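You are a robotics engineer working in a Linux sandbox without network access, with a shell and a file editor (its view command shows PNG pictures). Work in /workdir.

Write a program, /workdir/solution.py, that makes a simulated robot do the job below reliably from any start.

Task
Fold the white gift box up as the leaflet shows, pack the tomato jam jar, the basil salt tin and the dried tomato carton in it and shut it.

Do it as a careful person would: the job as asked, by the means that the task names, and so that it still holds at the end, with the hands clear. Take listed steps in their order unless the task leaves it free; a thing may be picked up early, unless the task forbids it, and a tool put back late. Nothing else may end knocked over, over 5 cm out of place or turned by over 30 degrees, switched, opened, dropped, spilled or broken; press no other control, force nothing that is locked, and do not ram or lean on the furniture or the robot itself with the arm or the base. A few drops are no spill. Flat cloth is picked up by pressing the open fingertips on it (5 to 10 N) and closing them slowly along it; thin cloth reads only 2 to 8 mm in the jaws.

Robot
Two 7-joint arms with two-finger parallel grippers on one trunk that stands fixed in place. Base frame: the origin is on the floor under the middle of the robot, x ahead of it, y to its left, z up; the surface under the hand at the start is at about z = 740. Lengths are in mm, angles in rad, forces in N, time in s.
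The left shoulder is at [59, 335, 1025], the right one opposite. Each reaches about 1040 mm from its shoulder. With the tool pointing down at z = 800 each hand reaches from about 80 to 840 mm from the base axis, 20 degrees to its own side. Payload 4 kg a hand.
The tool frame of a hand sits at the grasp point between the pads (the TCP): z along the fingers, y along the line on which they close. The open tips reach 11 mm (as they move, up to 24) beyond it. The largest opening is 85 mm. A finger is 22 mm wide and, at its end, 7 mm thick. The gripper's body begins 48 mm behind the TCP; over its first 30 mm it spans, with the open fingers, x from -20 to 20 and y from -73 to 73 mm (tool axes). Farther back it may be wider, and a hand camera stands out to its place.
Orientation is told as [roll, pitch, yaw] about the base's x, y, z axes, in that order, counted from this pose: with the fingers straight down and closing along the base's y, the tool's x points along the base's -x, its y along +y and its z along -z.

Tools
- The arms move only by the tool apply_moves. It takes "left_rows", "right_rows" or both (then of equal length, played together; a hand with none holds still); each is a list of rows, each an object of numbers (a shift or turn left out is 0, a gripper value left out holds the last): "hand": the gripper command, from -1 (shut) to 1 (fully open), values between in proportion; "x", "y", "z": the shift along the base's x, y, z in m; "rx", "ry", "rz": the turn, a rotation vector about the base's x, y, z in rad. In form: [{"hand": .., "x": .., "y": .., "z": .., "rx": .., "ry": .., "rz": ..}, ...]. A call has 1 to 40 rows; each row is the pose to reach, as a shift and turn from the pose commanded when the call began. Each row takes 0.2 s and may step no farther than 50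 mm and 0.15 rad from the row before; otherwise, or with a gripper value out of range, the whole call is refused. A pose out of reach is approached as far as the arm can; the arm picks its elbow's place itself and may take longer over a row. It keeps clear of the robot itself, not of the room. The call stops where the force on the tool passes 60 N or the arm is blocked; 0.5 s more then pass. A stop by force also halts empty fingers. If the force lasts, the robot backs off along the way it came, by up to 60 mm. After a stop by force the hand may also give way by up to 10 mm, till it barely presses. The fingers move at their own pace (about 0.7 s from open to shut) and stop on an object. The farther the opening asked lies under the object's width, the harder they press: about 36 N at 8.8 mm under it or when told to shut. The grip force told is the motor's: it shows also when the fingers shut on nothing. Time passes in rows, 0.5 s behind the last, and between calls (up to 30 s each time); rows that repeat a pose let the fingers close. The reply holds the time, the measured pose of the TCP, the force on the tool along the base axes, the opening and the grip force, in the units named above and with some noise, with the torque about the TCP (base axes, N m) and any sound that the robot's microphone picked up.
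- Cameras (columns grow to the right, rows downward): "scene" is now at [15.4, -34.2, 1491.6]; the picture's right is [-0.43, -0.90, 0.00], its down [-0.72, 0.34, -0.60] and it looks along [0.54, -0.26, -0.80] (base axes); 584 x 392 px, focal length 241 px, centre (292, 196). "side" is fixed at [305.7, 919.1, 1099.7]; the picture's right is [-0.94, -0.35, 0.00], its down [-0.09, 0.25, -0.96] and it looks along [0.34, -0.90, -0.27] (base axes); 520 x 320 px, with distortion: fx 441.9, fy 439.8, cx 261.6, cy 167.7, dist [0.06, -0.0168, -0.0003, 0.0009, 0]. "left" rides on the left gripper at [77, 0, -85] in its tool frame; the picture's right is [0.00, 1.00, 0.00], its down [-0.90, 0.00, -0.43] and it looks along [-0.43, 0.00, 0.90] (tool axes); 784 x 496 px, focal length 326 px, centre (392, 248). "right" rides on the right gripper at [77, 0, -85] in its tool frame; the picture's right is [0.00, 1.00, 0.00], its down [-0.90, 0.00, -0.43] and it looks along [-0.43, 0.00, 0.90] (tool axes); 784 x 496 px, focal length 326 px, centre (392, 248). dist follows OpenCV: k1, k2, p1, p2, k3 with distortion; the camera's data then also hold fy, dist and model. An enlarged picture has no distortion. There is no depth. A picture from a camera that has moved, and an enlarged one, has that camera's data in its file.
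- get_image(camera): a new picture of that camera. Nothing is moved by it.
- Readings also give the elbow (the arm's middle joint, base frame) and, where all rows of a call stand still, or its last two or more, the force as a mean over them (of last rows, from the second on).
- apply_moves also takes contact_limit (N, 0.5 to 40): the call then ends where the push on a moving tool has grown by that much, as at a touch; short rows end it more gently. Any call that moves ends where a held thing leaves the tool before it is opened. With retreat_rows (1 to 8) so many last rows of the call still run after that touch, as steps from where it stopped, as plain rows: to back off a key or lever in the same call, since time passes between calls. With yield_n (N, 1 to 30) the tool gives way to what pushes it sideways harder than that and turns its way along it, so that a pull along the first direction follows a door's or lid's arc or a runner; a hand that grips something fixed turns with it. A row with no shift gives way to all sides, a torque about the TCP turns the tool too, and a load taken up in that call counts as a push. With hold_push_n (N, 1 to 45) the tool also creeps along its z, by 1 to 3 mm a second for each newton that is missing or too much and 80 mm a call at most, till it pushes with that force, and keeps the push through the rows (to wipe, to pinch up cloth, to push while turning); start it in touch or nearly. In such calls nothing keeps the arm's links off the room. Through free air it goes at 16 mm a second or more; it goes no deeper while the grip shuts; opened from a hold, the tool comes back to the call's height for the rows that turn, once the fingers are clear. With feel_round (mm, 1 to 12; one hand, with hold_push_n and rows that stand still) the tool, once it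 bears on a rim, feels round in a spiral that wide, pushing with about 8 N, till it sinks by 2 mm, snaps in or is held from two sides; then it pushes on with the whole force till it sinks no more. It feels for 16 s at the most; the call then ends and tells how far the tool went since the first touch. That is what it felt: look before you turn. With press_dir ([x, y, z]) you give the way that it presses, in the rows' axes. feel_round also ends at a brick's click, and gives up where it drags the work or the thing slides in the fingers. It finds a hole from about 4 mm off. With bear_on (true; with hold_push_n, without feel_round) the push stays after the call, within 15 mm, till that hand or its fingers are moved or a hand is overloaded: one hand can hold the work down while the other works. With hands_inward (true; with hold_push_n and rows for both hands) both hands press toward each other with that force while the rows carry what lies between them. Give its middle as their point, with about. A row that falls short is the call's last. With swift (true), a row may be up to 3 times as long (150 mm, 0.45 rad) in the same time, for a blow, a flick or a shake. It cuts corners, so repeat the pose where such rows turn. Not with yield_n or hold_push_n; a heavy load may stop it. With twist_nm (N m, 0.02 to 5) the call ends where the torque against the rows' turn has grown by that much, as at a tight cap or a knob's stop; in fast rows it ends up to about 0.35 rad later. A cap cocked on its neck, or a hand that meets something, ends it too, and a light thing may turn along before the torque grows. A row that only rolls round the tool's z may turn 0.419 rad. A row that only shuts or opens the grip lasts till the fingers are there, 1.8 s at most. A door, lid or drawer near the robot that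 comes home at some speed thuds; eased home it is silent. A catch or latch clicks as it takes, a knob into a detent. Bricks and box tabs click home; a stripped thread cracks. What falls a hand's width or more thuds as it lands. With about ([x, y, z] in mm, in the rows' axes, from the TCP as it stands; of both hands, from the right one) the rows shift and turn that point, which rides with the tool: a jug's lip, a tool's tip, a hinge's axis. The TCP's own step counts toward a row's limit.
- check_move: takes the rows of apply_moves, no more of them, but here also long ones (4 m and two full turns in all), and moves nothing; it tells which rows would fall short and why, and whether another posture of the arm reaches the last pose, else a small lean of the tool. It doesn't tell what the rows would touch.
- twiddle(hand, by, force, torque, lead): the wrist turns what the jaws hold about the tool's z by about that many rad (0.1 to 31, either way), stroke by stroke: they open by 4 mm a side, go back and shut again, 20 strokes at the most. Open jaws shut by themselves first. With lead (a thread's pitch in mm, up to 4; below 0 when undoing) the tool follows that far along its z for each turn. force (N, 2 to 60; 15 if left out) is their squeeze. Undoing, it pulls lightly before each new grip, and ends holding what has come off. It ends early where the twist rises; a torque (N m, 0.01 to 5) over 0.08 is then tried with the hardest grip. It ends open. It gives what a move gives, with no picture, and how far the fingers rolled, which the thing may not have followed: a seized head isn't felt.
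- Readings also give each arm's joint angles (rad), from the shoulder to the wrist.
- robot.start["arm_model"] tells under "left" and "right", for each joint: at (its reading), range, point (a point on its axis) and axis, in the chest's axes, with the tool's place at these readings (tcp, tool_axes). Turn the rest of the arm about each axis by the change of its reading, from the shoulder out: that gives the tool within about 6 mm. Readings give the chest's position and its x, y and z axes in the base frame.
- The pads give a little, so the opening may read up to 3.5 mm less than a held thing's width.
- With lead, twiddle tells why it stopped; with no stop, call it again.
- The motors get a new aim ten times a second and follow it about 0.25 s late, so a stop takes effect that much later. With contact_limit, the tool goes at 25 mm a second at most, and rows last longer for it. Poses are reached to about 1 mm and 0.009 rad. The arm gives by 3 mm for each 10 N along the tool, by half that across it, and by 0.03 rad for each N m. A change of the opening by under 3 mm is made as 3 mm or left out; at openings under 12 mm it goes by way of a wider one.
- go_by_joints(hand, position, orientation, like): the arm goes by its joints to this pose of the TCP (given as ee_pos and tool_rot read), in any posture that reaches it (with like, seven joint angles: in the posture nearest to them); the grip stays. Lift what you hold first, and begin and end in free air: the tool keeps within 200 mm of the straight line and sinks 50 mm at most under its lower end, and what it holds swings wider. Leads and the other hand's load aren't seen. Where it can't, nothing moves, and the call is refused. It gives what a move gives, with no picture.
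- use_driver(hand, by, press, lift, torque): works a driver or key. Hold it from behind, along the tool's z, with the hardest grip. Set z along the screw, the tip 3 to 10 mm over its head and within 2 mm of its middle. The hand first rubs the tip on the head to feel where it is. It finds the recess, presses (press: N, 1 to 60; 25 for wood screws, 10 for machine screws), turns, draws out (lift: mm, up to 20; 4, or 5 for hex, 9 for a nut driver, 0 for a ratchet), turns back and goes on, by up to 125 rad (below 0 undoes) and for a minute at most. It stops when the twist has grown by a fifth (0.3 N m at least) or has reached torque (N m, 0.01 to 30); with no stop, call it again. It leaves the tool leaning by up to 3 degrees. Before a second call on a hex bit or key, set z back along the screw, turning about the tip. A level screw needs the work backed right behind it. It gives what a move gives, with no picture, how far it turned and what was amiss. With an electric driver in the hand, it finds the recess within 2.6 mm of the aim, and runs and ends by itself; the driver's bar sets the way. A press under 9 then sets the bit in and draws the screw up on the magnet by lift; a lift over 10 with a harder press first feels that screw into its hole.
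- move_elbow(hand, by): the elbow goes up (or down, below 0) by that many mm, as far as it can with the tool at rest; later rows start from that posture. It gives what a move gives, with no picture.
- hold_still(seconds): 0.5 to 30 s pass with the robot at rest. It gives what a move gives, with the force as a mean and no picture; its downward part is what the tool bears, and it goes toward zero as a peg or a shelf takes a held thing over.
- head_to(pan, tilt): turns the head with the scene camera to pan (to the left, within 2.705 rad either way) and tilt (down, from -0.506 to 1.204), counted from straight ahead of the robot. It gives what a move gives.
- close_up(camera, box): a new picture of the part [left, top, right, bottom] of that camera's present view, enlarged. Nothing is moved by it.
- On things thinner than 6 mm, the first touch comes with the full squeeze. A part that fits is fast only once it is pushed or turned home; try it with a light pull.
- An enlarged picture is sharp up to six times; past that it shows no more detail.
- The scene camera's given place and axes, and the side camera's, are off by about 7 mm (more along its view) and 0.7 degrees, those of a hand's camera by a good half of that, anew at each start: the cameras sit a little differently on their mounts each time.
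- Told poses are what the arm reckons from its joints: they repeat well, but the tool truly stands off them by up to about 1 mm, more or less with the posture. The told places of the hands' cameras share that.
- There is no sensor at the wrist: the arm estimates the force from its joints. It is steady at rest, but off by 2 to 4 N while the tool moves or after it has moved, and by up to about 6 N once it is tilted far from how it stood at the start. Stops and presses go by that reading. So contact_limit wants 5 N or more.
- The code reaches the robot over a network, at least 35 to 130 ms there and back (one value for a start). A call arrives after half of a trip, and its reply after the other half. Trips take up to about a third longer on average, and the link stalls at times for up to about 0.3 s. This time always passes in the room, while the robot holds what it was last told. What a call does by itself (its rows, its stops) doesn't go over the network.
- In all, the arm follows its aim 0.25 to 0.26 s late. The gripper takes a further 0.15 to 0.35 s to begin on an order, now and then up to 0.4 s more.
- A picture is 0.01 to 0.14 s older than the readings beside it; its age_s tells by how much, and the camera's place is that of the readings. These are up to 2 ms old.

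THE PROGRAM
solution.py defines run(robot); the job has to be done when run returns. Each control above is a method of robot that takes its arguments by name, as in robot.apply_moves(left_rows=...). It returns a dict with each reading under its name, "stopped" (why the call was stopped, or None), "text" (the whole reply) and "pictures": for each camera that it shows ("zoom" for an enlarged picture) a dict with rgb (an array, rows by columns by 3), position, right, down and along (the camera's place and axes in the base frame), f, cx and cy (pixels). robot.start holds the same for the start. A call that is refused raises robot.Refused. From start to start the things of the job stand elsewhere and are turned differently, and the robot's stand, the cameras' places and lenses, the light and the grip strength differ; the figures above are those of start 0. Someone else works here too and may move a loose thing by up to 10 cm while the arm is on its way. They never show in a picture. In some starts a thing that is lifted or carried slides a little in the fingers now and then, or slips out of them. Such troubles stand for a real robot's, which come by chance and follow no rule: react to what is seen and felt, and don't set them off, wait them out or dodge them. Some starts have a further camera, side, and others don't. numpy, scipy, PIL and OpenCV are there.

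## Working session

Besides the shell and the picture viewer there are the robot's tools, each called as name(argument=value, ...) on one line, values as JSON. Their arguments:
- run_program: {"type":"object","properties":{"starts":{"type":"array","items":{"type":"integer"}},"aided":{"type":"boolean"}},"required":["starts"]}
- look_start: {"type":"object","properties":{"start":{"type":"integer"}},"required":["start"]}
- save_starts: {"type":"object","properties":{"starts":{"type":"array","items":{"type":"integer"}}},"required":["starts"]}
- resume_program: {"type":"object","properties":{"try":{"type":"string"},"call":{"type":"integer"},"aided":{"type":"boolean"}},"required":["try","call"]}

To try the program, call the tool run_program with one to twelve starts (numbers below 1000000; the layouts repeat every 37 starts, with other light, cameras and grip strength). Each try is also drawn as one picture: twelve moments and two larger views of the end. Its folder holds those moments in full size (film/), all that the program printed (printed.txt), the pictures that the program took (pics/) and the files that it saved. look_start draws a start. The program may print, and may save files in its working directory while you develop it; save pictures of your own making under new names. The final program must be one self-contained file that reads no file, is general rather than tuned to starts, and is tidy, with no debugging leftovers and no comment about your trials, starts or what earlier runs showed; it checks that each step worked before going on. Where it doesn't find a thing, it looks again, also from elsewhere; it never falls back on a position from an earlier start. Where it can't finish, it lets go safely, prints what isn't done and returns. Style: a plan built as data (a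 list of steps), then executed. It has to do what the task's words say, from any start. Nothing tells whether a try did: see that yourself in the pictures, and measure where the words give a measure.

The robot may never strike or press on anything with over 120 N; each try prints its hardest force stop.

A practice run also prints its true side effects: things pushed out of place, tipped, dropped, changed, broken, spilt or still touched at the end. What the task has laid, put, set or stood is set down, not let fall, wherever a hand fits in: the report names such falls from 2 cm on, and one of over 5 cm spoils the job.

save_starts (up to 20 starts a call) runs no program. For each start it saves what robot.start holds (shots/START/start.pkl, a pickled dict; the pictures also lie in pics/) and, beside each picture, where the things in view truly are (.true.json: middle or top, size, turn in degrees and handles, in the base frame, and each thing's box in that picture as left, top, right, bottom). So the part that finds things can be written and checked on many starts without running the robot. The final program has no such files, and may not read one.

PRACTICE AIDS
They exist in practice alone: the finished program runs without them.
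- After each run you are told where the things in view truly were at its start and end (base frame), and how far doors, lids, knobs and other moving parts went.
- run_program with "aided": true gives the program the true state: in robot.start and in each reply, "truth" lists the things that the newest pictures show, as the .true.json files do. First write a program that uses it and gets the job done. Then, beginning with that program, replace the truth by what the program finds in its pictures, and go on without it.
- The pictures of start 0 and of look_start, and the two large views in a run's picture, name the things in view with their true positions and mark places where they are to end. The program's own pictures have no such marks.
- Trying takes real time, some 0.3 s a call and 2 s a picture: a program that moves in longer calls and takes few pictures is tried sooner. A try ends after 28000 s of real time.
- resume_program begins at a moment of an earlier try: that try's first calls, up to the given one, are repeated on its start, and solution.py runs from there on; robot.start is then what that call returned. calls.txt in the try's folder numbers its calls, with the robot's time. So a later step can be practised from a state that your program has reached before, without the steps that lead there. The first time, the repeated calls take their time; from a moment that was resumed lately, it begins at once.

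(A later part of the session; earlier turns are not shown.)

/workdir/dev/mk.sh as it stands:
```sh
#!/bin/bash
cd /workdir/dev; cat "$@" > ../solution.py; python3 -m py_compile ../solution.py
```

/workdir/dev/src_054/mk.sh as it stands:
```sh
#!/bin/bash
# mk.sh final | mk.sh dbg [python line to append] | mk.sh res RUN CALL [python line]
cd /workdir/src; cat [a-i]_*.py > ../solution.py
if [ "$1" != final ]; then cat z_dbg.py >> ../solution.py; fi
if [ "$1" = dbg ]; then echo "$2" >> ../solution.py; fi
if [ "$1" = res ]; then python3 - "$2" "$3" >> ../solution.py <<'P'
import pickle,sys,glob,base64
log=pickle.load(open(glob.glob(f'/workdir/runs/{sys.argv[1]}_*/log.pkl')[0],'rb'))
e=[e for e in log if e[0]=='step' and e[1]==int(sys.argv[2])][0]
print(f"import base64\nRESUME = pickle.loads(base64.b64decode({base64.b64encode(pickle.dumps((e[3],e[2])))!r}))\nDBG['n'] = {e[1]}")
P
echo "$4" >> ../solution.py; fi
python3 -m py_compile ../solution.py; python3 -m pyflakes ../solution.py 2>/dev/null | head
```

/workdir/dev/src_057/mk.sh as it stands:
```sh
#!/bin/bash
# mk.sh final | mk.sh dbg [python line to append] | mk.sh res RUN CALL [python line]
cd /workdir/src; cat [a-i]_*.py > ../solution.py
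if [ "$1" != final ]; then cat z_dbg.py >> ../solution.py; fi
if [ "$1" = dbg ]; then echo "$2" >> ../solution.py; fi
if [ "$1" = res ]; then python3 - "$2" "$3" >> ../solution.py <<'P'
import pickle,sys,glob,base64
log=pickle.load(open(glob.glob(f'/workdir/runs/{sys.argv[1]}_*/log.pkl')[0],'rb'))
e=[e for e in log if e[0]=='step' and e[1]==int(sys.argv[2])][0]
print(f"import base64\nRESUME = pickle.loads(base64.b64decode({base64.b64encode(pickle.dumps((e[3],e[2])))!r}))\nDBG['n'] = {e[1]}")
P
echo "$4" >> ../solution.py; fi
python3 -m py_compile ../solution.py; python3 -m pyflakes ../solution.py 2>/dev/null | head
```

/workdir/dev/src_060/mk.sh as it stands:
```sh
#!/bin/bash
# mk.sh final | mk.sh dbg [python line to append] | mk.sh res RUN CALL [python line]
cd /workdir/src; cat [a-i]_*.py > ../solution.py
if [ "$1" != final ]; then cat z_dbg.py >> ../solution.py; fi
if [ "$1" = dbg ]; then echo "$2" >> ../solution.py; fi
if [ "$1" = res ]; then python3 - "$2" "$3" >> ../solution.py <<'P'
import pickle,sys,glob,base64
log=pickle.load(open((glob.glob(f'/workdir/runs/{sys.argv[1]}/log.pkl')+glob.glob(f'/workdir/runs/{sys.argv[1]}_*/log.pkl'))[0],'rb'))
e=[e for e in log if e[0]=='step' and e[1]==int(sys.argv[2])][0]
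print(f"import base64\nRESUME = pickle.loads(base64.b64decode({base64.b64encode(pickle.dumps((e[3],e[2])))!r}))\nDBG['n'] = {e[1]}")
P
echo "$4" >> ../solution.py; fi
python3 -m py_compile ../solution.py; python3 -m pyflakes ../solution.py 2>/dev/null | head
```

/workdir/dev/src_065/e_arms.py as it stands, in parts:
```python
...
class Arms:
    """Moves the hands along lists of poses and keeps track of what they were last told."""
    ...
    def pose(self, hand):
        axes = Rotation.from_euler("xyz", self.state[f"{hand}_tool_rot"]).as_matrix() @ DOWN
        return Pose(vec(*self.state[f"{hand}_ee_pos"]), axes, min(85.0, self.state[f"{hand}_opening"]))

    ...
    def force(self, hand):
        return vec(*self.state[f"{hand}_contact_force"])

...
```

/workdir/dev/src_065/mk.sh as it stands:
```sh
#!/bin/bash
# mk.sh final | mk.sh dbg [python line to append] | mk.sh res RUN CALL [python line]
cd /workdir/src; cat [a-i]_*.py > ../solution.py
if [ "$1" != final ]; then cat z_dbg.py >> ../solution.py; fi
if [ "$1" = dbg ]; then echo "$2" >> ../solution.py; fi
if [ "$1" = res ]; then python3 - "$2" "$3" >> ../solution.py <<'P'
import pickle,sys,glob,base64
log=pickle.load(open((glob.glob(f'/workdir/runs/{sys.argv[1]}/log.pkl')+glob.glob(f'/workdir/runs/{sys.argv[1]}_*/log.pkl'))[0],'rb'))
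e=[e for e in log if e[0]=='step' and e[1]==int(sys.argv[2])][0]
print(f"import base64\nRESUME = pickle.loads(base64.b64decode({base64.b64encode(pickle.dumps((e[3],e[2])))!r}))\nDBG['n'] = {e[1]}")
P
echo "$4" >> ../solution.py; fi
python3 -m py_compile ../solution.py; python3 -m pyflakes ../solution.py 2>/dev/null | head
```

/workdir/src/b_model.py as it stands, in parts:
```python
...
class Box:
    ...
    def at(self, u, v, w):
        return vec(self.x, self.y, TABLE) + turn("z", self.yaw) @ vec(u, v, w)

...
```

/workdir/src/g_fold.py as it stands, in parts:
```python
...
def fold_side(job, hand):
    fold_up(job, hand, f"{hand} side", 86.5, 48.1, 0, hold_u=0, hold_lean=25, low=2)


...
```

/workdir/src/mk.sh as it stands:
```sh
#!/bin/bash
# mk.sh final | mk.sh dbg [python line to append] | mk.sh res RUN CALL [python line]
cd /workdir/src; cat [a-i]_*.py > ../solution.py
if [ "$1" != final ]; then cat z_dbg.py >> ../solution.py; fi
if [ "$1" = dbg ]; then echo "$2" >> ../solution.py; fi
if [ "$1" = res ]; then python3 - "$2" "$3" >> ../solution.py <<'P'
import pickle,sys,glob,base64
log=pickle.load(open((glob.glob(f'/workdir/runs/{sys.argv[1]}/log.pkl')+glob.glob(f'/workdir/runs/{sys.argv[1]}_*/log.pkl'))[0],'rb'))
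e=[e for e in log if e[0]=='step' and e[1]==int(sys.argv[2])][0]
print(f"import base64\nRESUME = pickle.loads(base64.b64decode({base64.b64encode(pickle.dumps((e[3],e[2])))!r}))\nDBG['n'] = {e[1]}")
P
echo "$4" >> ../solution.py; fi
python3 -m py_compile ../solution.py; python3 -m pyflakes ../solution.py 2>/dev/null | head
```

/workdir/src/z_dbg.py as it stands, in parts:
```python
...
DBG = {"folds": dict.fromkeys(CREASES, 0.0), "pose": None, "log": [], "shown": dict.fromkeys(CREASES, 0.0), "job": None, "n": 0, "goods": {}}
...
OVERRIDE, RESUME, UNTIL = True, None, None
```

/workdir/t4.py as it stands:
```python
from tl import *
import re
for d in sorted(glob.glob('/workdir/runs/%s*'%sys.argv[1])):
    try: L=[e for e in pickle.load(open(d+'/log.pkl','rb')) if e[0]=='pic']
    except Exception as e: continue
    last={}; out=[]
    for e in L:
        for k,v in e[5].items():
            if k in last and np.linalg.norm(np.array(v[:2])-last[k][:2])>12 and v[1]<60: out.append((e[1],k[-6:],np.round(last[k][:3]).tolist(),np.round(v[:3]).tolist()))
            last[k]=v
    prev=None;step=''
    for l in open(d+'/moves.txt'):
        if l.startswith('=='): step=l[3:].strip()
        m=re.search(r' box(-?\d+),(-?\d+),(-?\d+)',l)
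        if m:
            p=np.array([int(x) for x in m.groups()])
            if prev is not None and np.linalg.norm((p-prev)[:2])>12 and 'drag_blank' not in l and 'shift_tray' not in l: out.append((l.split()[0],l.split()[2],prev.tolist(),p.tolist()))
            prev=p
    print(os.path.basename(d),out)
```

```bash
cd /workdir; rm -rf dev/src_068; cp -r src dev/src_068
for d in runs/068_*; do echo "$d | $(grep -v ' x[01]' $d/steps.txt | cut -c1-45 | tr '\n' ';') | elb $(grep -o 'elb-\?[0-9]*' $d/moves.txt | sed 's/elb//' | sort -n | head -1) | $(grep 'fold the back wall' $d/steps.txt | grep -o 'look.*' | cut -c1-36) | $(grep 'crease the flap' $d/steps.txt | grep -o 'FL.*' | cut -c1-50)"; done; python3 t4.py 068
```

```text
runs/068_start1012 | 35 t=70  to the work place x3  look 493,171,8; | elb -321 | look 617,173,89.7 BW=19 LID=0 err -0 | FL=62 err -0.9,0.5,-0.5 FL:62!56 ag359/444
runs/068_start1052 |  | elb -301 | look 665,173,90.3 BW=17 LID=2 err -0 | FL=57 err -0.5,1.3,0.2 ag398/433
runs/068_start1092 |  | elb -312 | look 567,170,89.4 BW=19 LID=-1 err - | FL=66 err -1.4,0.6,-0.6 FL:66!54 ag370/443
runs/068_start1131 |  | elb -308 | look 668,171,89.5 BW=19 LID=-1 err - | FL=57 err -1.4,0.7,-0.5 FL:57!50 ag395/457
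runs/068_start1172 | 82 t=162  up the right side x2  look 489,178,; | elb -302 | look 615,171,90.1 BW=19 LID=-0 err - | FL=62 err -1.0,0.6,0.2 FL:62!54 ag375/433
runs/068_start740 | 35 t=76  to the work place x3  look 487,171,8; | elb -329 | look 567,171,90.3 BW=19 LID=-1 err 0 | FL=66 err 0.9,0.6,0.3 FL:66!56 ag355/435
runs/068_start778 | 28 t=59  to the work place x2  look 488,172,8;88 t=165  up the right side x2  look 493,173,; | elb -319 | look 565,172,89.2 BW=20 LID=-2 err - | FL=61 err -2.8,0.5,-0.7 FL:61!54 ag368/446
runs/068_start816 | 42 t=90  to the work place x4  look 492,171,8;357 t=736 ried tomato carton x2  look 548,170; | elb -331 | look 567,171,89.3 BW=20 LID=-2 err - | FL=58 err -0.5,0.1,0.4 FL:58!52 ag383/445
runs/068_start855 | 28 t=61  to the work place x2  look 487,171,8; | elb -319 | look 565,171,89.6 BW=19 LID=-0 err - | FL=68 err -1.0,1.2,-0.6 FL:68!55 ag352/429
runs/068_start895 | 35 t=78  to the work place x3  look 488,171,8;129 t=254  up the right side x4  look 494,179;377 t=772 the basil salt tin x2  look 547,169; | elb -332 | look 564,170,89.2 BW=20 LID=-1 err - | FL=59 err -0.7,0.0,0.4 FL:59!53 ag383/444
runs/068_start934 | 35 t=78  to the work place x3  look 493,172,8;129 t=252  up the right side x4  look 505,180; | elb -329 | look 563,172,90.8 BW=19 LID=-1 err - | FL=67 err -0.1,1.9,0.6 FL:67!56 ag375/436
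runs/068_start973 | 80 t=155  up the right side x2  look 495,180,; | elb -320 | look 567,170,89.2 BW=19 LID=-1 err - | FL=61 err -1.6,0.3,-0.7 FL:61!55 ag376/432
068_start1012 []
068_start1052 []
068_start1092 []
068_start1131 []
068_start1172 [(306, 'lt tin', [942.0, -69.0, 753.0], [678.0, -168.0, 753.0]), (356, 'carton', [847.0, -115.0, 753.0], [678.0, -169.0, 753.0])]
068_start740 []
068_start778 []
068_start816 [(335, 'carton', [564.0, -135.0, 753.0], [543.0, -46.0, 753.0])]
068_start855 []
068_start895 []
068_start934 []
068_start973 []
```

```bash
cd /workdir; for d in runs/068_*; do echo "$d maxtilt $(sed -n '/== crease the left wing/,/== bring the tray near/p' $d/moves.txt | grep -o 'box[0-9,-]*' | cut -d, -f4 | sort -n | tail -1) maxLID $(sed -n '/== fold the back wall/,/== crease the left wing/p' $d/moves.txt | grep -o ' LID=[0-9-]*' | cut -d= -f2 | sort -n | tail -1) FLtrue $(sed -n '/== crease the flap/,/== bring the tray near/p' $d/moves.txt | grep -v look | grep -o ' FL=[0-9]*' | tail -1) $(grep 'shut the lid' $d/steps.txt | grep -o 'BW.*LID=[0-9]*')"; done; sed -n '/== pack the basil/,/== pack the dried/p' runs/068_start895/moves.txt | cut -c1-60,100-230 | head -30; sed -n '/== pack the dried/,/== shut/p' runs/068_start816/moves.txt | grep -o '^[0-9]* t=[0-9.]* [a-z_:0-9]*\|R\[.*elb' | paste - - | head -24
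```

```text
runs/068_start1012 maxtilt 22 maxLID 2 FLtrue  FL=56 BW=87 LID=93
runs/068_start1052 maxtilt 23 maxLID 4 FLtrue  FL=56 BW=87 LID=93
runs/068_start1092 maxtilt 21 maxLID 2 FLtrue  FL=54 BW=89 LID=92
runs/068_start1131 maxtilt 21 maxLID 2 FLtrue  FL=50 BW=89 LID=92
runs/068_start1172 maxtilt 21 maxLID 2 FLtrue  FL=54 BW=89 LID=92
runs/068_start740 maxtilt 21 maxLID 3 FLtrue  FL=56 BW=88 LID=93
runs/068_start778 maxtilt 22 maxLID 4 FLtrue  FL=54 BW=90 LID=90
runs/068_start816 maxtilt 21 maxLID 3 FLtrue  FL=52 BW=88 LID=93
runs/068_start855 maxtilt 21 maxLID 3 FLtrue  FL=55 BW=87 LID=93
runs/068_start895 maxtilt 22 maxLID 5 FLtrue  FL=53 BW=88 LID=92
runs/068_start934 maxtilt 21 maxLID 3 FLtrue  FL=56 BW=88 LID=93
runs/068_start973 maxtilt 21 maxLID 3 FLtrue  FL=55 BW=88 LID=92
== pack the basil salt tin
323 t=690.0 pack:1258 L[250.0,20.4,169.9] e0.3 f[-2,0,0] R[- box547,170,90,0
328 t=697.5 pick:1190 L[249.8,20.5,170.0] e0.4 f[0,0,-1] R[-/0 elb-312 box547,170,90,0
330 t=698.9 pick:1198 L[249.8,20.5,170.1] e0.4 f[0,0,-1] R[-0 elb-308 box547,170,90,0
331 t=702.0 pick:1199 L[249.7,20.5,170.0] e0.4 f[0,-1,0] R[-0 elb-303 box547,170,90,0
332 t=704.2 pick:1203 L[249.7,20.5,170.0] e0.4 f[0,0,-1] R[-20 elb-303 box547,170,90,0
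336 t=709.1 carry:1229 L[249.8,20.5,170.0] e0.0 f[0,0,0] R[-2/0 elb-304 box547,170,90,0 stopped in row 4 (right hand): the held thing left the tool; the commanded pose is now the measured one
337 t=710.1 back_off:642 L[249.7,20.5,170.0] e0.1 f[0,0,-1] 7.2/0 elb-304 box547,170,90,0
338 t=711.8 back_off:642 L[249.7,20.5,170.0] e0.1 f[0,0,-1] 9.1/0 elb-304 box547,170,90,0
339 t=713.9 back_off:642 L[263.4,20.0,218.3] e0.6 f[0,-1,-2]o59.1/0 elb-310 box547,170,90,0
345 t=722.4 views_of_box:679 L[80.2,55.6,150.3] e0.4 f[0,0,1lb-121 box547,170,90,0
  look 547,169,89.7  err -0.1,-0.6,-0.3 FL:65!53 ag350/441
348 t=727.0 pack:1258 L[250.1,20.3,169.8] e0.4 f[-1,1,-1] R[21 box547,170,90,0
353 t=734.5 pick:1190 L[249.8,20.4,169.7] e0.6 f[-1,1,2] R[-/0 elb-279 box547,170,90,0
355 t=735.9 pick:1198 L[249.8,20.5,169.8] e0.6 f[-1,1,2] R[-/0 elb-272 box547,170,90,0
356 t=739.0 pick:1199 L[249.8,20.4,169.7] e0.6 f[-1,1,2] R[- elb-264 box547,170,90,0
357 t=741.2 pick:1203 L[249.8,20.4,169.7] e0.6 f[-1,1,2] R[-20 elb-264 box547,170,90,0
361 t=746.3 carry:1229 L[249.8,20.4,169.7] e0.6 f[-1,1,2] R[.4/20 elb-267 box547,170,90,0
369 t=757.1 carry:1230 L[249.8,20.4,169.7] e0.6 f[0,1,2] R[-20 elb-157 box547,170,90,0
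370 t=758.7 set_down:1212 L[249.8,20.4,169.7] e0.6 f[0,1,2] .4/20 elb-150 box547,170,90,0
371 t=760.4 set_down:1213 L[249.8,20.4,169.7] e0.6 f[-1,1,2]4/20 elb-148 box547,170,90,0
372 t=762.2 set_down:1215 L[249.8,20.4,169.7] e0.6 f[-1,1,2]1/0 elb-148 box547,170,90,0
373 t=764.2 set_down:1216 L[249.7,20.4,169.6] e0.7 f[0,1,2] 60.1/0 elb-193 box547,170,90,0
375 t=771.5 views_of_box:679 L[79.9,55.9,149.9] e0.5 f[-1,-1elb-120 box547,170,90,0
  look 547,169,89.7  err -0.3,-0.5,-0.3 FL:64!53 ag353/440
== pack the dried tomato carton
301 t=641.2 pack:1258	R[-80.5,55.2,150.3] e0.7 f[1,0,2] elb
302 t=645.0 pick:1190	R[-293.6,22.1,100.6] e0.6 f[0,-1,-1] o65.9/0 elb
304 t=646.5 pick:1198	R[-302.7,-3.8,56.1] e0.1 f[0,-1,1] o65.9/0 elb
305 t=649.6 pick:1199	R[-305.9,-16.5,5.8] e0.7 f[1,-1,0] o65.9/0 elb
306 t=651.6 pick:1203	R[-305.9,-16.5,5.9] e0.7 f[1,-1,1] o41.1/0 elb
310 t=656.8 pick:1206	R[-305.9,-16.5,5.9] e0.7 f[1,-1,1] o50.0/0 elb
311 t=658.9 pick:1203	R[-305.9,-16.5,5.9] e0.7 f[1,0,1] o41.1/0 elb
315 t=664.2 pick:1206	R[-305.9,-16.5,5.9] e0.7 f[1,-1,1] o50.0/0 elb
316 t=665.8 pick:1203	R[-305.9,-16.5,5.9] e0.7 f[1,-1,0] o40.0/0 elb
320 t=671.0 pick:1206	R[-305.9,-16.5,5.9] e0.7 f[1,-1,1] o50.0/0 elb
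321 t=672.8 pick:1203	R[-305.9,-16.5,5.9] e0.7 f[1,-1,1] o40.0/0 elb
325 t=678.1 pick:1206	R[-305.9,-16.5,5.9] e0.7 f[1,-1,1] o50.0/0 elb
326 t=679.9 pick:1203	R[-305.9,-16.5,5.9] e0.7 f[1,-1,1] o39.2/0 elb
330 t=685.1 pick:1206	R[-305.9,-16.5,5.9] e0.7 f[1,0,1] o50.0/0 elb
331 t=686.4 back_off:642	R[-305.9,-16.5,5.9] e0.0 f[1,0,1] o50.0/0 elb
332 t=688.0 back_off:642	R[-305.9,-16.5,5.9] e0.0 f[1,0,1] o62.2/0 elb
333 t=690.0 back_off:642	R[-303.4,-3.8,54.2] e0.2 f[0,0,-1] o62.2/0 elb
334 t=694.6 views_of_box:679	R[-80.6,55.2,149.9] e0.7 f[-1,0,1] elb
337 t=697.8 pack:1258	R[-80.5,55.2,150.2] e0.7 f[0,0,1] elb
338 t=701.7 pick:1190	R[-296.9,26.4,100.0] e0.7 f[0,-1,0] o65.5/0 elb
340 t=703.7 pick:1190	R[-212.9,49.3,99.9] e1.2 f[-1,-1,1] o65.5/0 elb
342 t=705.3 pick:1198	R[-215.6,18.3,56.6] e0.7 f[0,0,2] o65.5/0 elb
343 t=708.3 pick:1199	R[-216.6,5.3,5.8] e0.5 f[1,0,1] o65.5/0 elb
344 t=710.3 pick:1203	R[-216.7,5.2,6.1] e0.5 f[1,0,2] o41.1/1 elb
```

```bash
cd /workdir; for r in 057 060 064 065 068; do echo $r $(grep -h "up the right side\|up the left side\|wing\|the flap" runs/${r}_*/steps.txt | grep -o "\(left\|right\) \(side\|wing\) x[2-9]\|flap x[2-9]" | sort | uniq -c | tr '\n' ';'); done; sed -n '/== fold up the right side/,/== fold in the left/p' runs/068_start895/moves.txt | cut -c1-190 | grep -v views_of | head -62
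```

```text
057 1 flap x3; 1 left wing x2; 1 left wing x3; 2 right side x2;
060 2 right side x2;
064
065 1 right side x2; 1 right side x3;
068 3 right side x2; 2 right side x4;
== fold up the right side
62 t=131.6 fold_up:861 L[0.6,-0.0,11.7] e0.6 f[0,-1,1] R[-155.0,0.0,13.3] e0.5 f[-2,0,-1] elb-69 box487,172,88,0
62 t=131.6 fold_up:862 L[0.6,-0.0,11.7] e0.6 f[0,-1,1] R[-155.0,0.0,13.3] e0.5 f[-2,0,-1] elb-69 box487,172,88,0
63 t=133.0 press:593 L[-0.5,-0.1,6.9] e10.0 f[2,3,23] R[-155.1,0.3,13.4] e0.8 f[-2,0,0] elb-69 box487,172,88,0
64 t=134.5 press:599 L[-0.5,-0.2,6.7] e19.4 f[8,9,43] R[-155.0,0.7,13.5] e1.1 f[-2,0,0] elb-69 box488,172,88,0
65 t=136.0 lift_edge:828 L[-0.6,-0.3,6.7] e19.4 f[8,9,42] R[-154.9,1.0,1.3] e4.5 f[-2,3,7] elb-65 box488,172,88,0
66 t=138.0 lift_edge:830 L[-0.6,-0.4,6.7] e19.4 f[8,8,42] R[-145.4,-0.8,1.5] e16.8 f[-23,6,14] elb-55 box488,172,88,0
67 t=139.1 lift_edge:838 L[-0.0,-0.8,6.5] e19.3 f[9,8,42] R[-144.7,-1.4,1.5] e19.7 f[-26,6,10] elb-53 box488,173,88,0
68 t=139.9 lift_edge:838 L[0.1,-0.9,6.5] e19.4 f[9,8,42] R[-144.6,-1.5,1.5] e20.5 f[-27,5,10] elb-53 box488,173,88,0
69 t=141.0 lift_edge:838 L[0.3,-1.1,6.5] e19.4 f[10,7,42] R[-144.3,-1.7,1.5] e20.7 f[-26,3,4] elb-52 box489,173,88,0
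70 t=141.9 lift_edge:838 L[0.5,-1.3,6.5] e19.5 f[10,7,42] R[-144.1,-2.0,2.7] e21.5 f[-26,2,0] elb-52 box489,173,88,0 RS=2
71 t=142.7 lift_edge:838 L[1.0,-1.4,6.5] e19.6 f[10,8,43] R[-144.0,-2.0,5.7] e21.9 f[-26,2,0] elb-52 box489,173,88,0 RS=5
72 t=145.4 lift_edge:839 L[2.8,-3.0,6.4] e20.3 f[11,7,42] R[-112.5,-0.1,29.0] e0.8 f[-2,0,1] elb-53 box490,177,88,0 RS=0
73 t=149.8 bend_over:848 L[2.4,-3.3,6.5] e20.2 f[11,7,42] R[-61.0,0.4,3.4] e1.6 f[0,-1,2] elb-44 box490,176,88,0
74 t=153.6 bend_over:849 L[2.3,-3.6,6.6] e20.3 f[10,7,42] R[-120.1,-0.0,37.6] e0.6 f[-1,0,-1] elb-80 box491,176,88,0
75 t=155.2 fold_up:866 L[0.6,0.0,11.3] e0.8 f[-1,0,-1] R[-120.0,-0.6,37.5] e0.8 f[-1,0,-1] elb-80 box490,175,88,0
  look 490,175,88.0 RS=1 RFE=-0 RBE=1 err -0.0,-0.2,-0.0 ag512/553
79 t=164.3 fold_up:861 L[0.6,-0.3,12.4] e0.8 f[-1,0,1] R[-154.3,-0.2,13.5] e0.7 f[1,0,0] elb-68 box490,175,88,0
79 t=164.3 fold_up:862 L[0.6,-0.3,12.4] e0.8 f[-1,0,1] R[-154.3,-0.2,13.5] e0.7 f[1,0,0] elb-68 box490,175,88,0
80 t=165.8 press:593 L[0.1,-0.4,6.8] e9.9 f[2,4,22] R[-154.5,0.1,13.6] e0.7 f[1,0,0] elb-68 box490,175,88,0
81 t=167.2 press:599 L[-0.0,-0.4,6.6] e19.5 f[9,9,42] R[-154.5,0.3,13.8] e0.9 f[1,0,0] elb-68 box490,175,88,0
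82 t=168.7 lift_edge:828 L[-0.1,-0.5,6.6] e19.5 f[9,9,42] R[-154.5,-0.0,1.3] e4.3 f[0,1,6] elb-66 box490,175,88,0
83 t=170.7 lift_edge:830 L[-0.1,-0.6,6.6] e19.5 f[9,9,42] R[-145.7,-1.0,1.4] e17.1 f[-23,6,15] elb-55 box490,175,88,0
84 t=171.7 lift_edge:838 L[0.0,-0.7,6.6] e19.5 f[9,8,41] R[-145.6,-1.1,1.5] e19.0 f[-26,6,11] elb-53 box490,175,88,0
85 t=172.6 lift_edge:838 L[-0.0,-1.0,6.6] e19.5 f[9,9,42] R[-145.5,-1.3,1.5] e19.2 f[-26,6,11] elb-54 box490,175,88,0
86 t=173.6 lift_edge:838 L[0.2,-1.1,6.6] e19.6 f[9,9,42] R[-145.4,-1.5,1.5] e19.6 f[-23,2,2] elb-53 box490,175,88,0
87 t=174.7 lift_edge:838 L[0.4,-1.2,6.6] e19.6 f[9,8,41] R[-145.2,-1.5,3.7] e20.0 f[-25,2,0] elb-53 box490,175,88,0 RS=3
88 t=175.5 lift_edge:838 L[0.5,-1.3,6.6] e19.7 f[9,8,41] R[-144.7,-1.9,6.3] e20.1 f[-24,2,0] elb-53 box491,175,88,0 RS=6
89 t=178.2 lift_edge:839 L[2.0,-2.8,6.7] e20.3 f[10,7,40] R[-113.3,0.8,28.8] e1.0 f[-1,0,-2] elb-54 box492,178,88,0 RS=0
90 t=183.4 bend_over:848 L[1.7,-2.9,6.7] e20.2 f[9,7,40] R[-61.8,0.1,3.5] e1.5 f[-2,1,4] elb-41 box492,177,88,0
91 t=186.4 bend_over:849 L[1.5,-3.0,6.7] e20.1 f[9,6,40] R[-121.5,-0.1,38.1] e0.6 f[0,0,0] elb-78 box492,177,88,0
92 t=188.1 fold_up:866 L[-0.3,-0.6,11.6] e0.8 f[0,1,1] R[-121.3,-0.5,37.7] e0.7 f[0,0,0] elb-78 box491,176,88,0
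  look 491,176,88.2 RS=1 RFE=-0 RBE=1 err 0.4,0.3,0.2 ag518/564
96 t=197.1 fold_up:861 L[-0.1,0.0,12.2] e0.3 f[-1,-1,2] R[-154.1,-0.1,13.5] e0.7 f[-2,1,1] elb-70 box491,176,88,0
96 t=197.1 fold_up:862 L[-0.1,0.0,12.2] e0.3 f[-1,-1,2] R[-154.1,-0.1,13.5] e0.7 f[-2,1,1] elb-70 box491,176,88,0
97 t=198.5 press:593 L[0.1,-0.4,7.0] e10.0 f[2,5,24] R[-154.4,0.2,13.6] e0.8 f[-2,2,1] elb-70 box491,176,88,0
98 t=199.9 press:599 L[0.0,-0.4,6.7] e19.7 f[9,11,44] R[-154.7,0.8,13.6] e1.1 f[-2,1,1] elb-70 box491,176,88,0
99 t=201.4 lift_edge:828 L[-0.1,-0.4,6.7] e19.7 f[9,10,44] R[-154.5,0.2,1.2] e4.2 f[-1,1,8] elb-67 box491,176,88,0
100 t=203.5 lift_edge:830 L[-0.1,-0.7,6.7] e19.7 f[10,10,43] R[-145.3,-1.0,1.5] e16.6 f[-24,5,14] elb-56 box491,176,88,0
101 t=204.5 lift_edge:838 L[-0.1,-0.8,6.7] e19.7 f[10,10,43] R[-145.1,-1.0,1.6] e18.7 f[-27,3,10] elb-55 box491,176,88,0
102 t=205.3 lift_edge:838 L[0.0,-0.8,6.7] e19.7 f[10,10,43] R[-145.1,-1.1,1.6] e19.0 f[-27,3,10] elb-55 box492,176,88,0
103 t=206.4 lift_edge:838 L[0.1,-1.0,6.7] e19.8 f[10,10,43] R[-145.0,-1.3,1.6] e19.2 f[-24,1,2] elb-54 box492,177,88,0
104 t=207.4 lift_edge:838 L[0.4,-1.0,6.7] e19.8 f[10,10,43] R[-145.0,-1.3,3.9] e19.9 f[-24,1,1] elb-54 box492,177,88,0 RS=3
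105 t=208.3 lift_edge:838 L[0.5,-1.1,6.7] e19.8 f[10,10,43] R[-144.4,-1.6,6.5] e19.7 f[-24,2,1] elb-55 box492,177,88,0 RS=6
106 t=211.7 lift_edge:839 L[2.0,-2.6,6.7] e20.3 f[11,8,41] R[-113.4,0.0,28.6] e0.4 f[-2,1,0] elb-55 box493,179,89,0 RS=0
107 t=216.1 bend_over:848 L[1.6,-2.9,6.7] e20.3 f[11,8,41] R[-62.7,0.0,3.2] e1.6 f[-3,0,4] elb-43 box494,179,89,0
108 t=219.2 bend_over:849 L[1.5,-3.0,6.7] e20.2 f[11,8,41] R[-121.3,0.5,38.2] e0.7 f[0,0,0] elb-79 box494,179,89,0
109 t=220.8 fold_up:866 L[0.2,-0.2,11.6] e0.4 f[1,-1,0] R[-121.1,0.1,37.7] e0.6 f[0,0,0] elb-79 box493,178,89,0
  look 492,178,88.5 RS=1 RFE=-0 RBE=1 err -0.6,0.0,-0.5 ag518/566
113 t=228.8 fold_up:861 L[0.3,-0.8,12.2] e0.9 f[0,1,2] R[-154.9,-0.1,12.7] e0.4 f[0,1,0] elb-68 box493,178,89,0
113 t=228.8 fold_up:862 L[0.3,-0.8,12.2] e0.9 f[0,1,2] R[-154.9,-0.1,12.7] e0.4 f[0,1,0] elb-68 box493,178,89,0
114 t=230.2 press:593 L[0.3,-0.4,6.9] e9.9 f[2,4,24] R[-155.0,0.0,13.0] e0.4 f[0,1,0] elb-68 box493,178,89,0
115 t=231.7 press:599 L[0.2,-0.5,6.6] e19.1 f[9,10,44] R[-155.1,0.3,13.2] e0.6 f[0,1,0] elb-68 box493,178,89,0
116 t=233.2 lift_edge:828 L[0.1,-0.6,6.6] e19.1 f[9,10,43] R[-155.3,0.0,1.2] e4.3 f[-3,2,9] elb-65 box493,178,89,0
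117 t=235.2 lift_edge:830 L[0.0,-0.7,6.6] e19.1 f[9,9,43] R[-145.7,-1.1,1.5] e17.0 f[-24,5,17] elb-54 box493,178,89,0
118 t=236.2 lift_edge:838 L[1.6,-2.3,6.5] e19.5 f[9,8,42] R[-143.2,-2.9,1.6] e18.2 f[-25,2,8] elb-52 box494,180,89,0
119 t=237.1 lift_edge:838 L[1.7,-2.3,6.5] e19.5 f[10,8,42] R[-143.2,-3.0,1.6] e20.6 f[-28,2,9] elb-51 box494,180,89,0
120 t=238.1 lift_edge:838 L[1.8,-2.4,6.5] e19.5 f[10,8,42] R[-143.1,-3.0,1.6] e21.1 f[-26,1,2] elb-51 box494,180,89,0
121 t=239.0 lift_edge:838 L[1.9,-2.5,6.5] e19.6 f[10,8,42] R[-142.8,-3.0,3.4] e21.3 f[-27,2,2] elb-51 box495,180,89,0 RS=2
122 t=239.8 lift_edge:838 L[2.0,-2.6,6.5] e19.6 f[10,8,42] R[-142.7,-3.2,6.5] e21.8 f[-26,0,1] elb-52 box495,180,89,0 RS=6
123 t=242.5 lift_edge:839 L[2.7,-3.1,6.6] e20.0 f[11,7,41] R[-129.0,-3.7,34.8] e19.0 f[-26,4,18] elb-55 box495,181,89,0 RS=44
124 t=246.9 bend_over:848 L[2.7,-3.3,6.6] e20.0 f[10,7,40] R[-66.1,0.0,13.1] e13.0 f[-16,6,21] elb-44 box495,181,89,0 RS=160 RFE=-72 RBE=-72
```

```bash
cd /workdir; grep "up the left side" runs/068_start{895,934,973,778,1172}/steps.txt | cut -c1-70; sed -n '/== fold up the left side/,/== fold up the right/p' runs/068_start895/moves.txt | grep "lift_edge" | cut -c1-150; echo; sed -n '/== fold up the right side/,/== fold in the left/p' runs/068_start740/moves.txt | grep "lift_edge" | cut -c1-150
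cat > src/x_exp.py <<'E'
_g = Arms.go
def go(self, hand, *poses, **how):
    f = sys._getframe(1)
    if f.f_code.co_name == "lift_edge" and len(poses) > 5:
        for p in poses: _g(self, hand, p, **how)
    else: _g(self, hand, *poses, **how)
Arms.go = go
OVERRIDE=False; UNTIL="fold up the right side"
PLAN = [s._replace(tries=2) if "right side" in s.name else s for s in PLAN]
E
cd src; ./mk.sh res 068_start895 $(grep "up the left side" ../runs/068_start895/steps.txt | cut -d' ' -f1) "$(cat x_exp.py)"
```

```text
runs/068_start895/steps.txt:61 t=128 d up the left side x1  look 488,1
runs/068_start934/steps.txt:61 t=126 d up the left side x1  look 497,1
runs/068_start973/steps.txt:46 t=96 d up the left side x1  look 492,17
runs/068_start778/steps.txt:54 t=106 d up the left side x1  look 489,1
runs/068_start1172/steps.txt:48 t=100 d up the left side x1  look 486,
48 t=105.7 lift_edge:828 L[154.8,0.8,0.7] e3.8 f[1,3,10] R[3.7,-3.3,7.0] e27.8 f[-14,6,39] elb-111 box489,174,88,0
49 t=107.8 lift_edge:830 L[149.6,-0.3,1.1] e20.7 f[31,0,9] R[3.7,-3.4,7.0] e27.8 f[-15,7,40] elb-111 box489,174,88,0
50 t=108.8 lift_edge:838 L[149.4,-0.3,1.1] e18.1 f[28,-1,3] R[3.5,-3.5,7.0] e27.8 f[-15,7,40] elb-111 box489,174,88,0
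51 t=109.6 lift_edge:838 L[149.4,-0.3,1.1] e18.2 f[28,-1,3] R[3.5,-3.5,7.0] e27.8 f[-15,7,40] elb-111 box489,174,88,0
52 t=110.7 lift_edge:838 L[149.0,-0.1,5.4] e17.9 f[27,-2,-1] R[3.4,-3.6,7.0] e27.8 f[-15,7,40] elb-111 box489,174,88,0 LS=5
53 t=111.7 lift_edge:838 L[148.7,-0.1,8.2] e18.4 f[27,-2,-1] R[3.3,-3.6,7.0] e27.8 f[-15,7,40] elb-111 box489,174,88,0 LS=9
54 t=112.8 lift_edge:838 L[147.9,-0.1,11.0] e18.2 f[26,-3,-1] R[3.2,-3.8,7.0] e27.8 f[-15,7,40] elb-111 box489,174,88,0 LS=12
55 t=115.4 lift_edge:839 L[120.7,-0.3,30.7] e4.2 f[5,-1,2] R[3.2,-4.0,7.0] e27.9 f[-15,7,40] elb-111 box489,174,88,0 LS=70

64 t=129.8 lift_edge:828 L[0.8,-0.5,6.7] e19.6 f[9,10,41] R[-154.3,0.4,1.2] e4.3 f[-3,1,9] elb-63 box489,175,89,0
65 t=131.7 lift_edge:830 L[0.8,-0.7,6.7] e19.6 f[9,10,41] R[-145.7,-1.4,1.4] e17.1 f[-24,5,16] elb-53 box489,175,89,0
66 t=132.7 lift_edge:838 L[1.2,-1.0,6.7] e19.7 f[10,10,41] R[-145.2,-1.5,1.7] e20.6 f[-28,5,12] elb-51 box489,175,89,0
67 t=133.4 lift_edge:838 L[1.8,-1.5,6.7] e19.9 f[10,10,41] R[-144.5,-2.3,1.6] e20.6 f[-30,4,12] elb-50 box490,176,89,0
68 t=134.4 lift_edge:838 L[2.1,-1.7,6.7] e20.0 f[11,10,41] R[-144.1,-2.5,1.7] e21.4 f[-29,1,5] elb-50 box490,176,89,0
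69 t=135.2 lift_edge:838 L[2.3,-1.9,6.7] e20.1 f[11,10,41] R[-143.7,-2.8,2.8] e22.0 f[-28,0,2] elb-50 box490,176,89,0 RS=2
70 t=135.9 lift_edge:838 L[4.1,-3.0,6.5] e20.7 f[13,9,41] R[-141.5,-3.4,6.2] e20.6 f[-25,0,2] elb-50 box491,179,89,0 RS=5
71 t=138.5 lift_edge:839 L[4.3,-3.2,6.6] e20.8 f[12,7,40] R[-129.7,-3.5,33.5] e18.3 f[-27,4,17] elb-55 box491,179,89,0 RS=42
```

resume_program(try="runs/068_start895", call=61, aided=true)

```text
start 895: the program ran to its end; ended at 163 s after 26 calls; force stops 0; side effects: none; picture: runs/069_start895/film.png
truly, at the start (base frame, mm): white gift box middle [619.0, 89.0, 741.0], turned -2.0 degrees; tomato jam jar middle [601.0, -136.0, 759.0], turned -37.0 degrees; white gift box inside top [620.0, 90.0, 743.0], turned -2.0 degrees; basil salt tin middle [678.0, -221.0, 753.0], turned 57.0 degrees; dried tomato carton middle [577.0, -221.0, 753.0], turned -161.0 degrees; white gift box left back ear middle [514.0, 198.0, 741.0], turned to 0.0 degrees (shut 90.0, open 0.0); white gift box left side middle [509.0, 93.0, 741.0], turned to 0.0 degrees (shut 90.0, open 0.0); white gift box back wall middle [624.0, 194.0, 741.0], turned to -0.0 degrees (shut 90.0, open 0.0); white gift box left lid wing middle [528.0, 302.0, 741.0], turned to 0.0 degrees (shut 90.0, open 0.0); white gift box lid middle [628.0, 295.0, 741.0], turned to 0.0 degrees (shut 90.0, open 0.0); white gift box left front ear middle [504.0, -14.0, 741.0], turned to -0.0 degrees (shut 90.0, open 0.0); white gift box inner wall middle [613.0, -71.0, 741.0], turned to 0.0 degrees (shut 90.0, open 0.0); white gift box right back ear middle [734.0, 189.0, 741.0], turned to 0.0 degrees (shut 90.0, open 0.0); white gift box front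 wall middle [615.0, -17.0, 741.0], turned to -0.0 degrees (shut 90.0, open 0.0); white gift box wall top middle [614.0, -44.0, 741.0], turned to -0.0 degrees (shut 90.0, open 0.0); white gift box lid flap middle [632.0, 391.0, 741.0], turned to 0.0 degrees (shut 90.0, open 0.0)
truly, at the end (base frame, mm): white gift box middle [489.0, 173.0, 742.0], turned 88.0 degrees; tomato jam jar middle [601.0, -136.0, 759.0], turned -37.0 degrees; white gift box inside top [487.0, 173.0, 743.0], turned 88.0 degrees; basil salt tin middle [678.0, -221.0, 753.0], turned 57.0 degrees; dried tomato carton middle [577.0, -221.0, 753.0], turned -161.0 degrees; white gift box right back ear middle [393.0, 282.0, 763.0], turned to -36.3 degrees (shut 90.0, open 0.0); white gift box left side middle [486.0, 83.0, 765.0], turned to 81.7 degrees (shut 90.0, open 0.0); white gift box left back ear middle [385.0, 72.0, 763.0], turned to -34.8 degrees (shut 90.0, open 0.0); white gift box right side middle [492.0, 263.0, 765.0], turned to 82.4 degrees (shut 90.0, open 0.0); white gift box back wall middle [383.0, 177.0, 742.0], turned to 0.0 degrees (shut 90.0, open 0.0); white gift box left front ear middle [588.0, 63.0, 763.0], turned to -33.9 degrees (shut 90.0, open 0.0); white gift box right front ear middle [595.0, 276.0, 763.0], turned to -36.3 degrees (shut 90.0, open 0.0); white gift box right lid wing middle [284.0, 281.0, 742.0], turned to 0.0 degrees (shut 90.0, open 0.0); white gift box left lid wing middle [276.0, 80.0, 742.0], turned to 0.1 degrees (shut 90.0, open 0.0); white gift box lid middle [283.0, 181.0, 742.0], turned to -0.0 degrees (shut 90.0, open 0.0); white gift box front wall middle [595.0, 169.0, 742.0], turned to 0.0 degrees (shut 90.0, open 0.0)
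truly, parts that move: white gift box left back ear turns from 90 (shut) to 0 (open) degrees: 0 at the start, -58.1 to 0.1 on the way, -34.8 at the end; white gift box left side turns from 90 (shut) to 0 (open) degrees: 0 at the start, 0 to 156 on the way, 81.7 at the end; white gift box back wall turns from 90 (shut) to 0 (open) degrees: -0 at the start, -0 to -0 on the way, 0 at the end; white gift box left lid wing turns from 90 (shut) to 0 (open) degrees: 0 at the start, 0 to 0.1 on the way, 0.1 at the end; white gift box lid turns from 90 (shut) to 0 (open) degrees: 0 at the start, 0 to 0 on the way, -0 at the end; white gift box left front ear turns from 90 (shut) to 0 (open) degrees: -0 at the start, -58.2 to 0.1 on the way, -33.9 at the end; white gift box inner wall turns from 90 (shut) to 0 (open) degrees: 0 at the start, 0 to 0 on the way, -0 at the end; white gift box right back ear turns from 90 (shut) to 0 (open) degrees: 0 at the start, -75.9 to 0 on the way, -36.3 at the end
The box is folded, packed and shut.
```

```bash
cd /workdir; cut -c1-150 runs/069_start895/moves.txt | head -24; ls runs | tail -3
```

```text
== fold up the right side
62 t=131.3 fold_up:861 L[-0.1,0.1,12.4] e0.4 f[-1,-1,1] R[-154.9,0.3,13.2] e0.5 f[-1,0,1] elb-69 box487,172,88,0
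62 t=131.3 fold_up:862 L[-0.1,0.1,12.4] e0.4 f[-1,-1,1] R[-154.9,0.3,13.2] e0.5 f[-1,0,1] elb-69 box487,172,88,0
63 t=132.7 press:593 L[-0.3,-0.2,6.9] e9.9 f[3,4,23] R[-155.0,0.6,13.5] e0.9 f[-1,0,1] elb-69 box487,172,88,0
64 t=134.1 press:599 L[-0.3,-0.2,6.6] e18.8 f[8,8,41] R[-155.1,1.1,13.6] e1.4 f[-1,0,1] elb-69 box487,172,88,0
65 t=135.6 lift_edge:828 L[-0.4,-0.2,6.6] e18.8 f[8,8,40] R[-155.1,0.8,1.3] e4.4 f[-2,3,8] elb-66 box488,172,88,0
66 t=137.6 lift_edge:830 L[-0.4,-0.3,6.6] e18.8 f[9,8,40] R[-145.3,-1.5,1.5] e16.7 f[-24,5,13] elb-55 box488,172,88,0
67 t=138.7 lift_edge:838 L[-0.3,-0.5,6.6] e18.8 f[9,8,41] R[-145.1,-1.5,1.6] e19.0 f[-27,5,10] elb-53 box488,172,88,0
68 t=139.5 lift_edge:838 L[-0.0,-0.6,6.6] e18.8 f[9,8,40] R[-145.0,-1.7,1.5] e19.3 f[-27,5,10] elb-53 box488,172,88,0
69 t=140.5 lift_edge:838 L[0.2,-0.7,6.6] e18.9 f[10,8,41] R[-144.8,-1.7,1.8] e19.6 f[-25,3,3] elb-53 box488,173,88,0
70 t=141.6 lift_edge:838 L[0.5,-1.2,6.5] e18.9 f[10,7,41] R[-144.4,-1.9,3.4] e19.9 f[-25,2,1] elb-52 box488,173,88,0 RS=2
71 t=142.6 lift_edge:838 L[0.6,-1.4,6.5] e18.9 f[10,7,41] R[-143.9,-2.0,6.4] e20.2 f[-25,0,0] elb-53 box488,173,88,0 RS=6
72 t=143.5 lift_edge:839 L[0.7,-1.4,6.5] e18.9 f[10,7,41] R[-143.7,-2.0,8.8] e20.6 f[-25,1,2] elb-53 box489,173,88,0 RS=9
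73 t=144.3 lift_edge:839 L[1.3,-1.7,6.6] e19.2 f[11,7,41] R[-142.8,-2.3,10.9] e20.5 f[-25,1,2] elb-53 box489,174,88,0 RS=11
74 t=145.2 lift_edge:839 L[1.6,-1.8,6.6] e19.3 f[11,7,40] R[-142.0,-2.5,12.3] e20.7 f[-25,1,3] elb-53 box489,174,88,0 RS=13
75 t=146.0 lift_edge:839 L[1.8,-1.9,6.6] e19.3 f[11,7,40] R[-141.4,-2.7,15.0] e20.8 f[-26,0,2] elb-54 box489,174,88,0 RS=16
76 t=146.8 lift_edge:839 L[1.9,-2.0,6.6] e19.4 f[11,7,40] R[-140.5,-2.5,17.5] e20.7 f[-26,1,3] elb-54 box489,174,88,0 RS=20
77 t=147.7 lift_edge:839 L[1.9,-2.0,6.7] e19.5 f[12,7,40] R[-139.7,-2.8,19.8] e20.9 f[-26,2,4] elb-54 box489,174,88,0 RS=22
78 t=148.5 lift_edge:839 L[2.1,-2.0,6.7] e19.5 f[12,7,40] R[-137.5,-2.6,23.7] e19.9 f[-26,1,7] elb-55 box489,175,88,0 RS=27
79 t=149.4 lift_edge:839 L[2.1,-2.2,6.6] e19.5 f[13,6,40] R[-135.7,-2.8,27.1] e19.5 f[-26,2,10] elb-55 box489,175,88,0 RS=32
80 t=150.2 lift_edge:839 L[2.2,-2.2,6.6] e19.6 f[13,6,40] R[-133.4,-2.9,30.5] e19.0 f[-26,2,12] elb-56 box489,175,88,0 RS=37
81 t=151.0 lift_edge:839 L[2.2,-2.2,6.6] e19.6 f[13,6,40] R[-129.8,-2.5,34.4] e17.9 f[-26,4,16] elb-56 box489,175,88,0 RS=43
82 t=155.5 bend_over:848 L[2.2,-2.4,6.6] e19.6 f[12,5,40] R[-67.6,0.5,14.7] e14.3 f[-15,7,20] elb-48 box490,175,88,0 RS=156 RFE=-58 RBE=-58
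83 t=158.5 bend_over:849 L[2.0,-2.6,6.7] e19.6 f[12,6,40] R[-120.5,0.8,39.2] e1.4 f[0,0,0] elb-80 box490,175,88,0 RS=82 RFE=-35 RBE=-35
068_start934
068_start973
069_start895
```

```bash
cd /workdir; cat > src/x_exp.py <<'E'
_g = Arms.go; MODE = [0]; OUT = []
class Enough(Exception): pass
def go(self, hand, *poses, **how):
    f = sys._getframe(1)
    if f.f_code.co_name == "lift_edge" and len(poses) > 5:
        poses = poses[:3]
        if MODE[0]:
            for p in poses: _g(self, hand, p, **how)
        else: _g(self, hand, *poses, **how)
        lag = self.lag(hand); OUT.append(f"{'slow' if MODE[0] else 'fast'} lag {np.linalg.norm(lag):.0f} RS {DBG['folds']['right side']:.1f} w {self.pose(hand).at[2] - 764:.1f} f {np.round(self.force(hand))}")
        _g(self, hand, f.f_locals["arc"](6, f.f_locals["firm"]), step=3)
        _g(self, hand, f.f_locals["edge"](146, 2), f.f_locals["edge"](146, 12), step=6)
        raise Enough()
    else: _g(self, hand, *poses, **how)
Arms.go = go
def trials(job):
    for k in range(10):
        MODE[0] = k % 2
        try: fold_side(job, "right")
        except Enough: pass
        job.box = replace(job.box, x=DBG["pose"][0], y=DBG["pose"][1], yaw=DBG["pose"][2])
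    print("\n".join(OUT))
OVERRIDE=False; UNTIL="fold up the right side"
PLAN = [s._replace(tries=1, act=trials, expected=None) if "right side" in s.name else s for s in PLAN]
E
cd src; ./mk.sh res 068_start895 61 "$(cat x_exp.py)"
```

```text
(no output)
```

resume_program(try="runs/068_start895", call=61, aided=true)

```text
start 895: the program ran to its end; ended at 333 s after 140 calls; force stops 0; side effects: gift is still touched; picture: runs/070_start895/film.png
truly, at the start (base frame, mm): white gift box middle [619.0, 89.0, 741.0], turned -2.0 degrees; tomato jam jar middle [601.0, -136.0, 759.0], turned -37.0 degrees; white gift box inside top [620.0, 90.0, 743.0], turned -2.0 degrees; basil salt tin middle [678.0, -221.0, 753.0], turned 57.0 degrees; dried tomato carton middle [577.0, -221.0, 753.0], turned -161.0 degrees; white gift box left back ear middle [514.0, 198.0, 741.0], turned to 0.0 degrees (shut 90.0, open 0.0); white gift box left side middle [509.0, 93.0, 741.0], turned to 0.0 degrees (shut 90.0, open 0.0); white gift box back wall middle [624.0, 194.0, 741.0], turned to -0.0 degrees (shut 90.0, open 0.0); white gift box left lid wing middle [528.0, 302.0, 741.0], turned to 0.0 degrees (shut 90.0, open 0.0); white gift box lid middle [628.0, 295.0, 741.0], turned to 0.0 degrees (shut 90.0, open 0.0); white gift box left front ear middle [504.0, -14.0, 741.0], turned to -0.0 degrees (shut 90.0, open 0.0); white gift box inner wall middle [613.0, -71.0, 741.0], turned to 0.0 degrees (shut 90.0, open 0.0); white gift box right back ear middle [734.0, 189.0, 741.0], turned to 0.0 degrees (shut 90.0, open 0.0); white gift box front wall middle [615.0, -17.0, 741.0], turned to -0.0 degrees (shut 90.0, open 0.0); white gift box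 wall top middle [614.0, -44.0, 741.0], turned to -0.0 degrees (shut 90.0, open 0.0); white gift box lid flap middle [632.0, 391.0, 741.0], turned to 0.0 degrees (shut 90.0, open 0.0)
truly, at the end (base frame, mm): white gift box middle [506.0, 191.0, 741.0], turned 88.0 degrees; tomato jam jar middle [601.0, -136.0, 759.0], turned -37.0 degrees; white gift box inside top [505.0, 191.0, 743.0], turned 88.0 degrees; basil salt tin middle [678.0, -221.0, 753.0], turned 57.0 degrees; dried tomato carton middle [577.0, -221.0, 753.0], turned -161.0 degrees; white gift box left side middle [503.0, 80.0, 742.0], turned to 1.4 degrees (shut 90.0, open 0.0); white gift box right side middle [509.0, 281.0, 765.0], turned to 82.1 degrees (shut 90.0, open 0.0); white gift box front wall middle [612.0, 187.0, 742.0], turned to 0.1 degrees (shut 90.0, open 0.0); white gift box back wall middle [401.0, 195.0, 741.0], turned to 0.0 degrees (shut 90.0, open 0.0); white gift box left back ear middle [398.0, 84.0, 742.0], turned to 0.1 degrees (shut 90.0, open 0.0); white gift box left front ear middle [610.0, 77.0, 742.0], turned to 0.1 degrees (shut 90.0, open 0.0); white gift box wall top middle [640.0, 186.0, 742.0], turned to 0.1 degrees (shut 90.0, open 0.0); white gift box right back ear middle [410.0, 300.0, 763.0], turned to -36.3 degrees (shut 90.0, open 0.0); white gift box right front ear middle [612.0, 294.0, 763.0], turned to -36.0 degrees (shut 90.0, open 0.0); white gift box inner wall middle [666.0, 186.0, 742.0], turned to -0.0 degrees (shut 90.0, open 0.0); white gift box lid middle [300.0, 198.0, 742.0], turned to -0.0 degrees (shut 90.0, open 0.0)
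truly, parts that move: white gift box left back ear turns from 90 (shut) to 0 (open) degrees: 0 at the start, 0 to 0.1 on the way, 0.1 at the end; white gift box left side turns from 90 (shut) to 0 (open) degrees: 0 at the start, 0 to 14.6 on the way, 1.4 at the end; white gift box back wall turns from 90 (shut) to 0 (open) degrees: -0 at the start, -0 to -0 on the way, 0 at the end; white gift box left lid wing turns from 90 (shut) to 0 (open) degrees: 0 at the start, 0 to 0.1 on the way, 0.1 at the end; white gift box lid turns from 90 (shut) to 0 (open) degrees: 0 at the start, 0 to 0 on the way, -0 at the end; white gift box left front ear turns from 90 (shut) to 0 (open) degrees: -0 at the start, -0 to 0.1 on the way, 0.1 at the end; white gift box inner wall turns from 90 (shut) to 0 (open) degrees: 0 at the start, 0 to 0 on the way, -0 at the end; white gift box right back ear turns from 90 (shut) to 0 (open) degrees: 0 at the start, -36.3 to 0 on the way, -36.3 at the end
fast lag 21 RS 13.1 w 12.2 f [ -3. -26.   2.]
slow lag 21 RS 14.6 w 12.3 f [ -2. -25.   1.]
fast lag 21 RS 14.5 w 12.2 f [ -3. -26.   1.]
slow lag 22 RS 13.3 w 11.6 f [ -1. -27.   1.]
fast lag 18 RS 12.5 w 12.6 f [ -1. -24.   0.]
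slow lag 23 RS 11.3 w 10.7 f [ -2. -28.   2.]
fast lag 23 RS 11.7 w 10.9 f [ -2. -28.   1.]
slow lag 21 RS 13.2 w 11.4 f [ -2. -26.   1.]
fast lag 20 RS 12.2 w 11.5 f [ -0. -23.   2.]
slow lag 21 RS 14.2 w 12.0 f [ -2. -26.   2.]
Not done: fold up the right side
```

```bash
cd /workdir
cat > src/x_exp.py <<'E'
def bend_over(job, hand, *a): print("lag", np.round(job.arms.lag(hand)), "RS", DBG["folds"]["right side"])
OVERRIDE=False; UNTIL="fold up the right side"
PLAN = [s._replace(tries=1, expected=None) if "right side" in s.name else s for s in PLAN]
E
cd src; ./mk.sh res 068_start895 61 "$(cat x_exp.py)"
```

```text
(no output)
```

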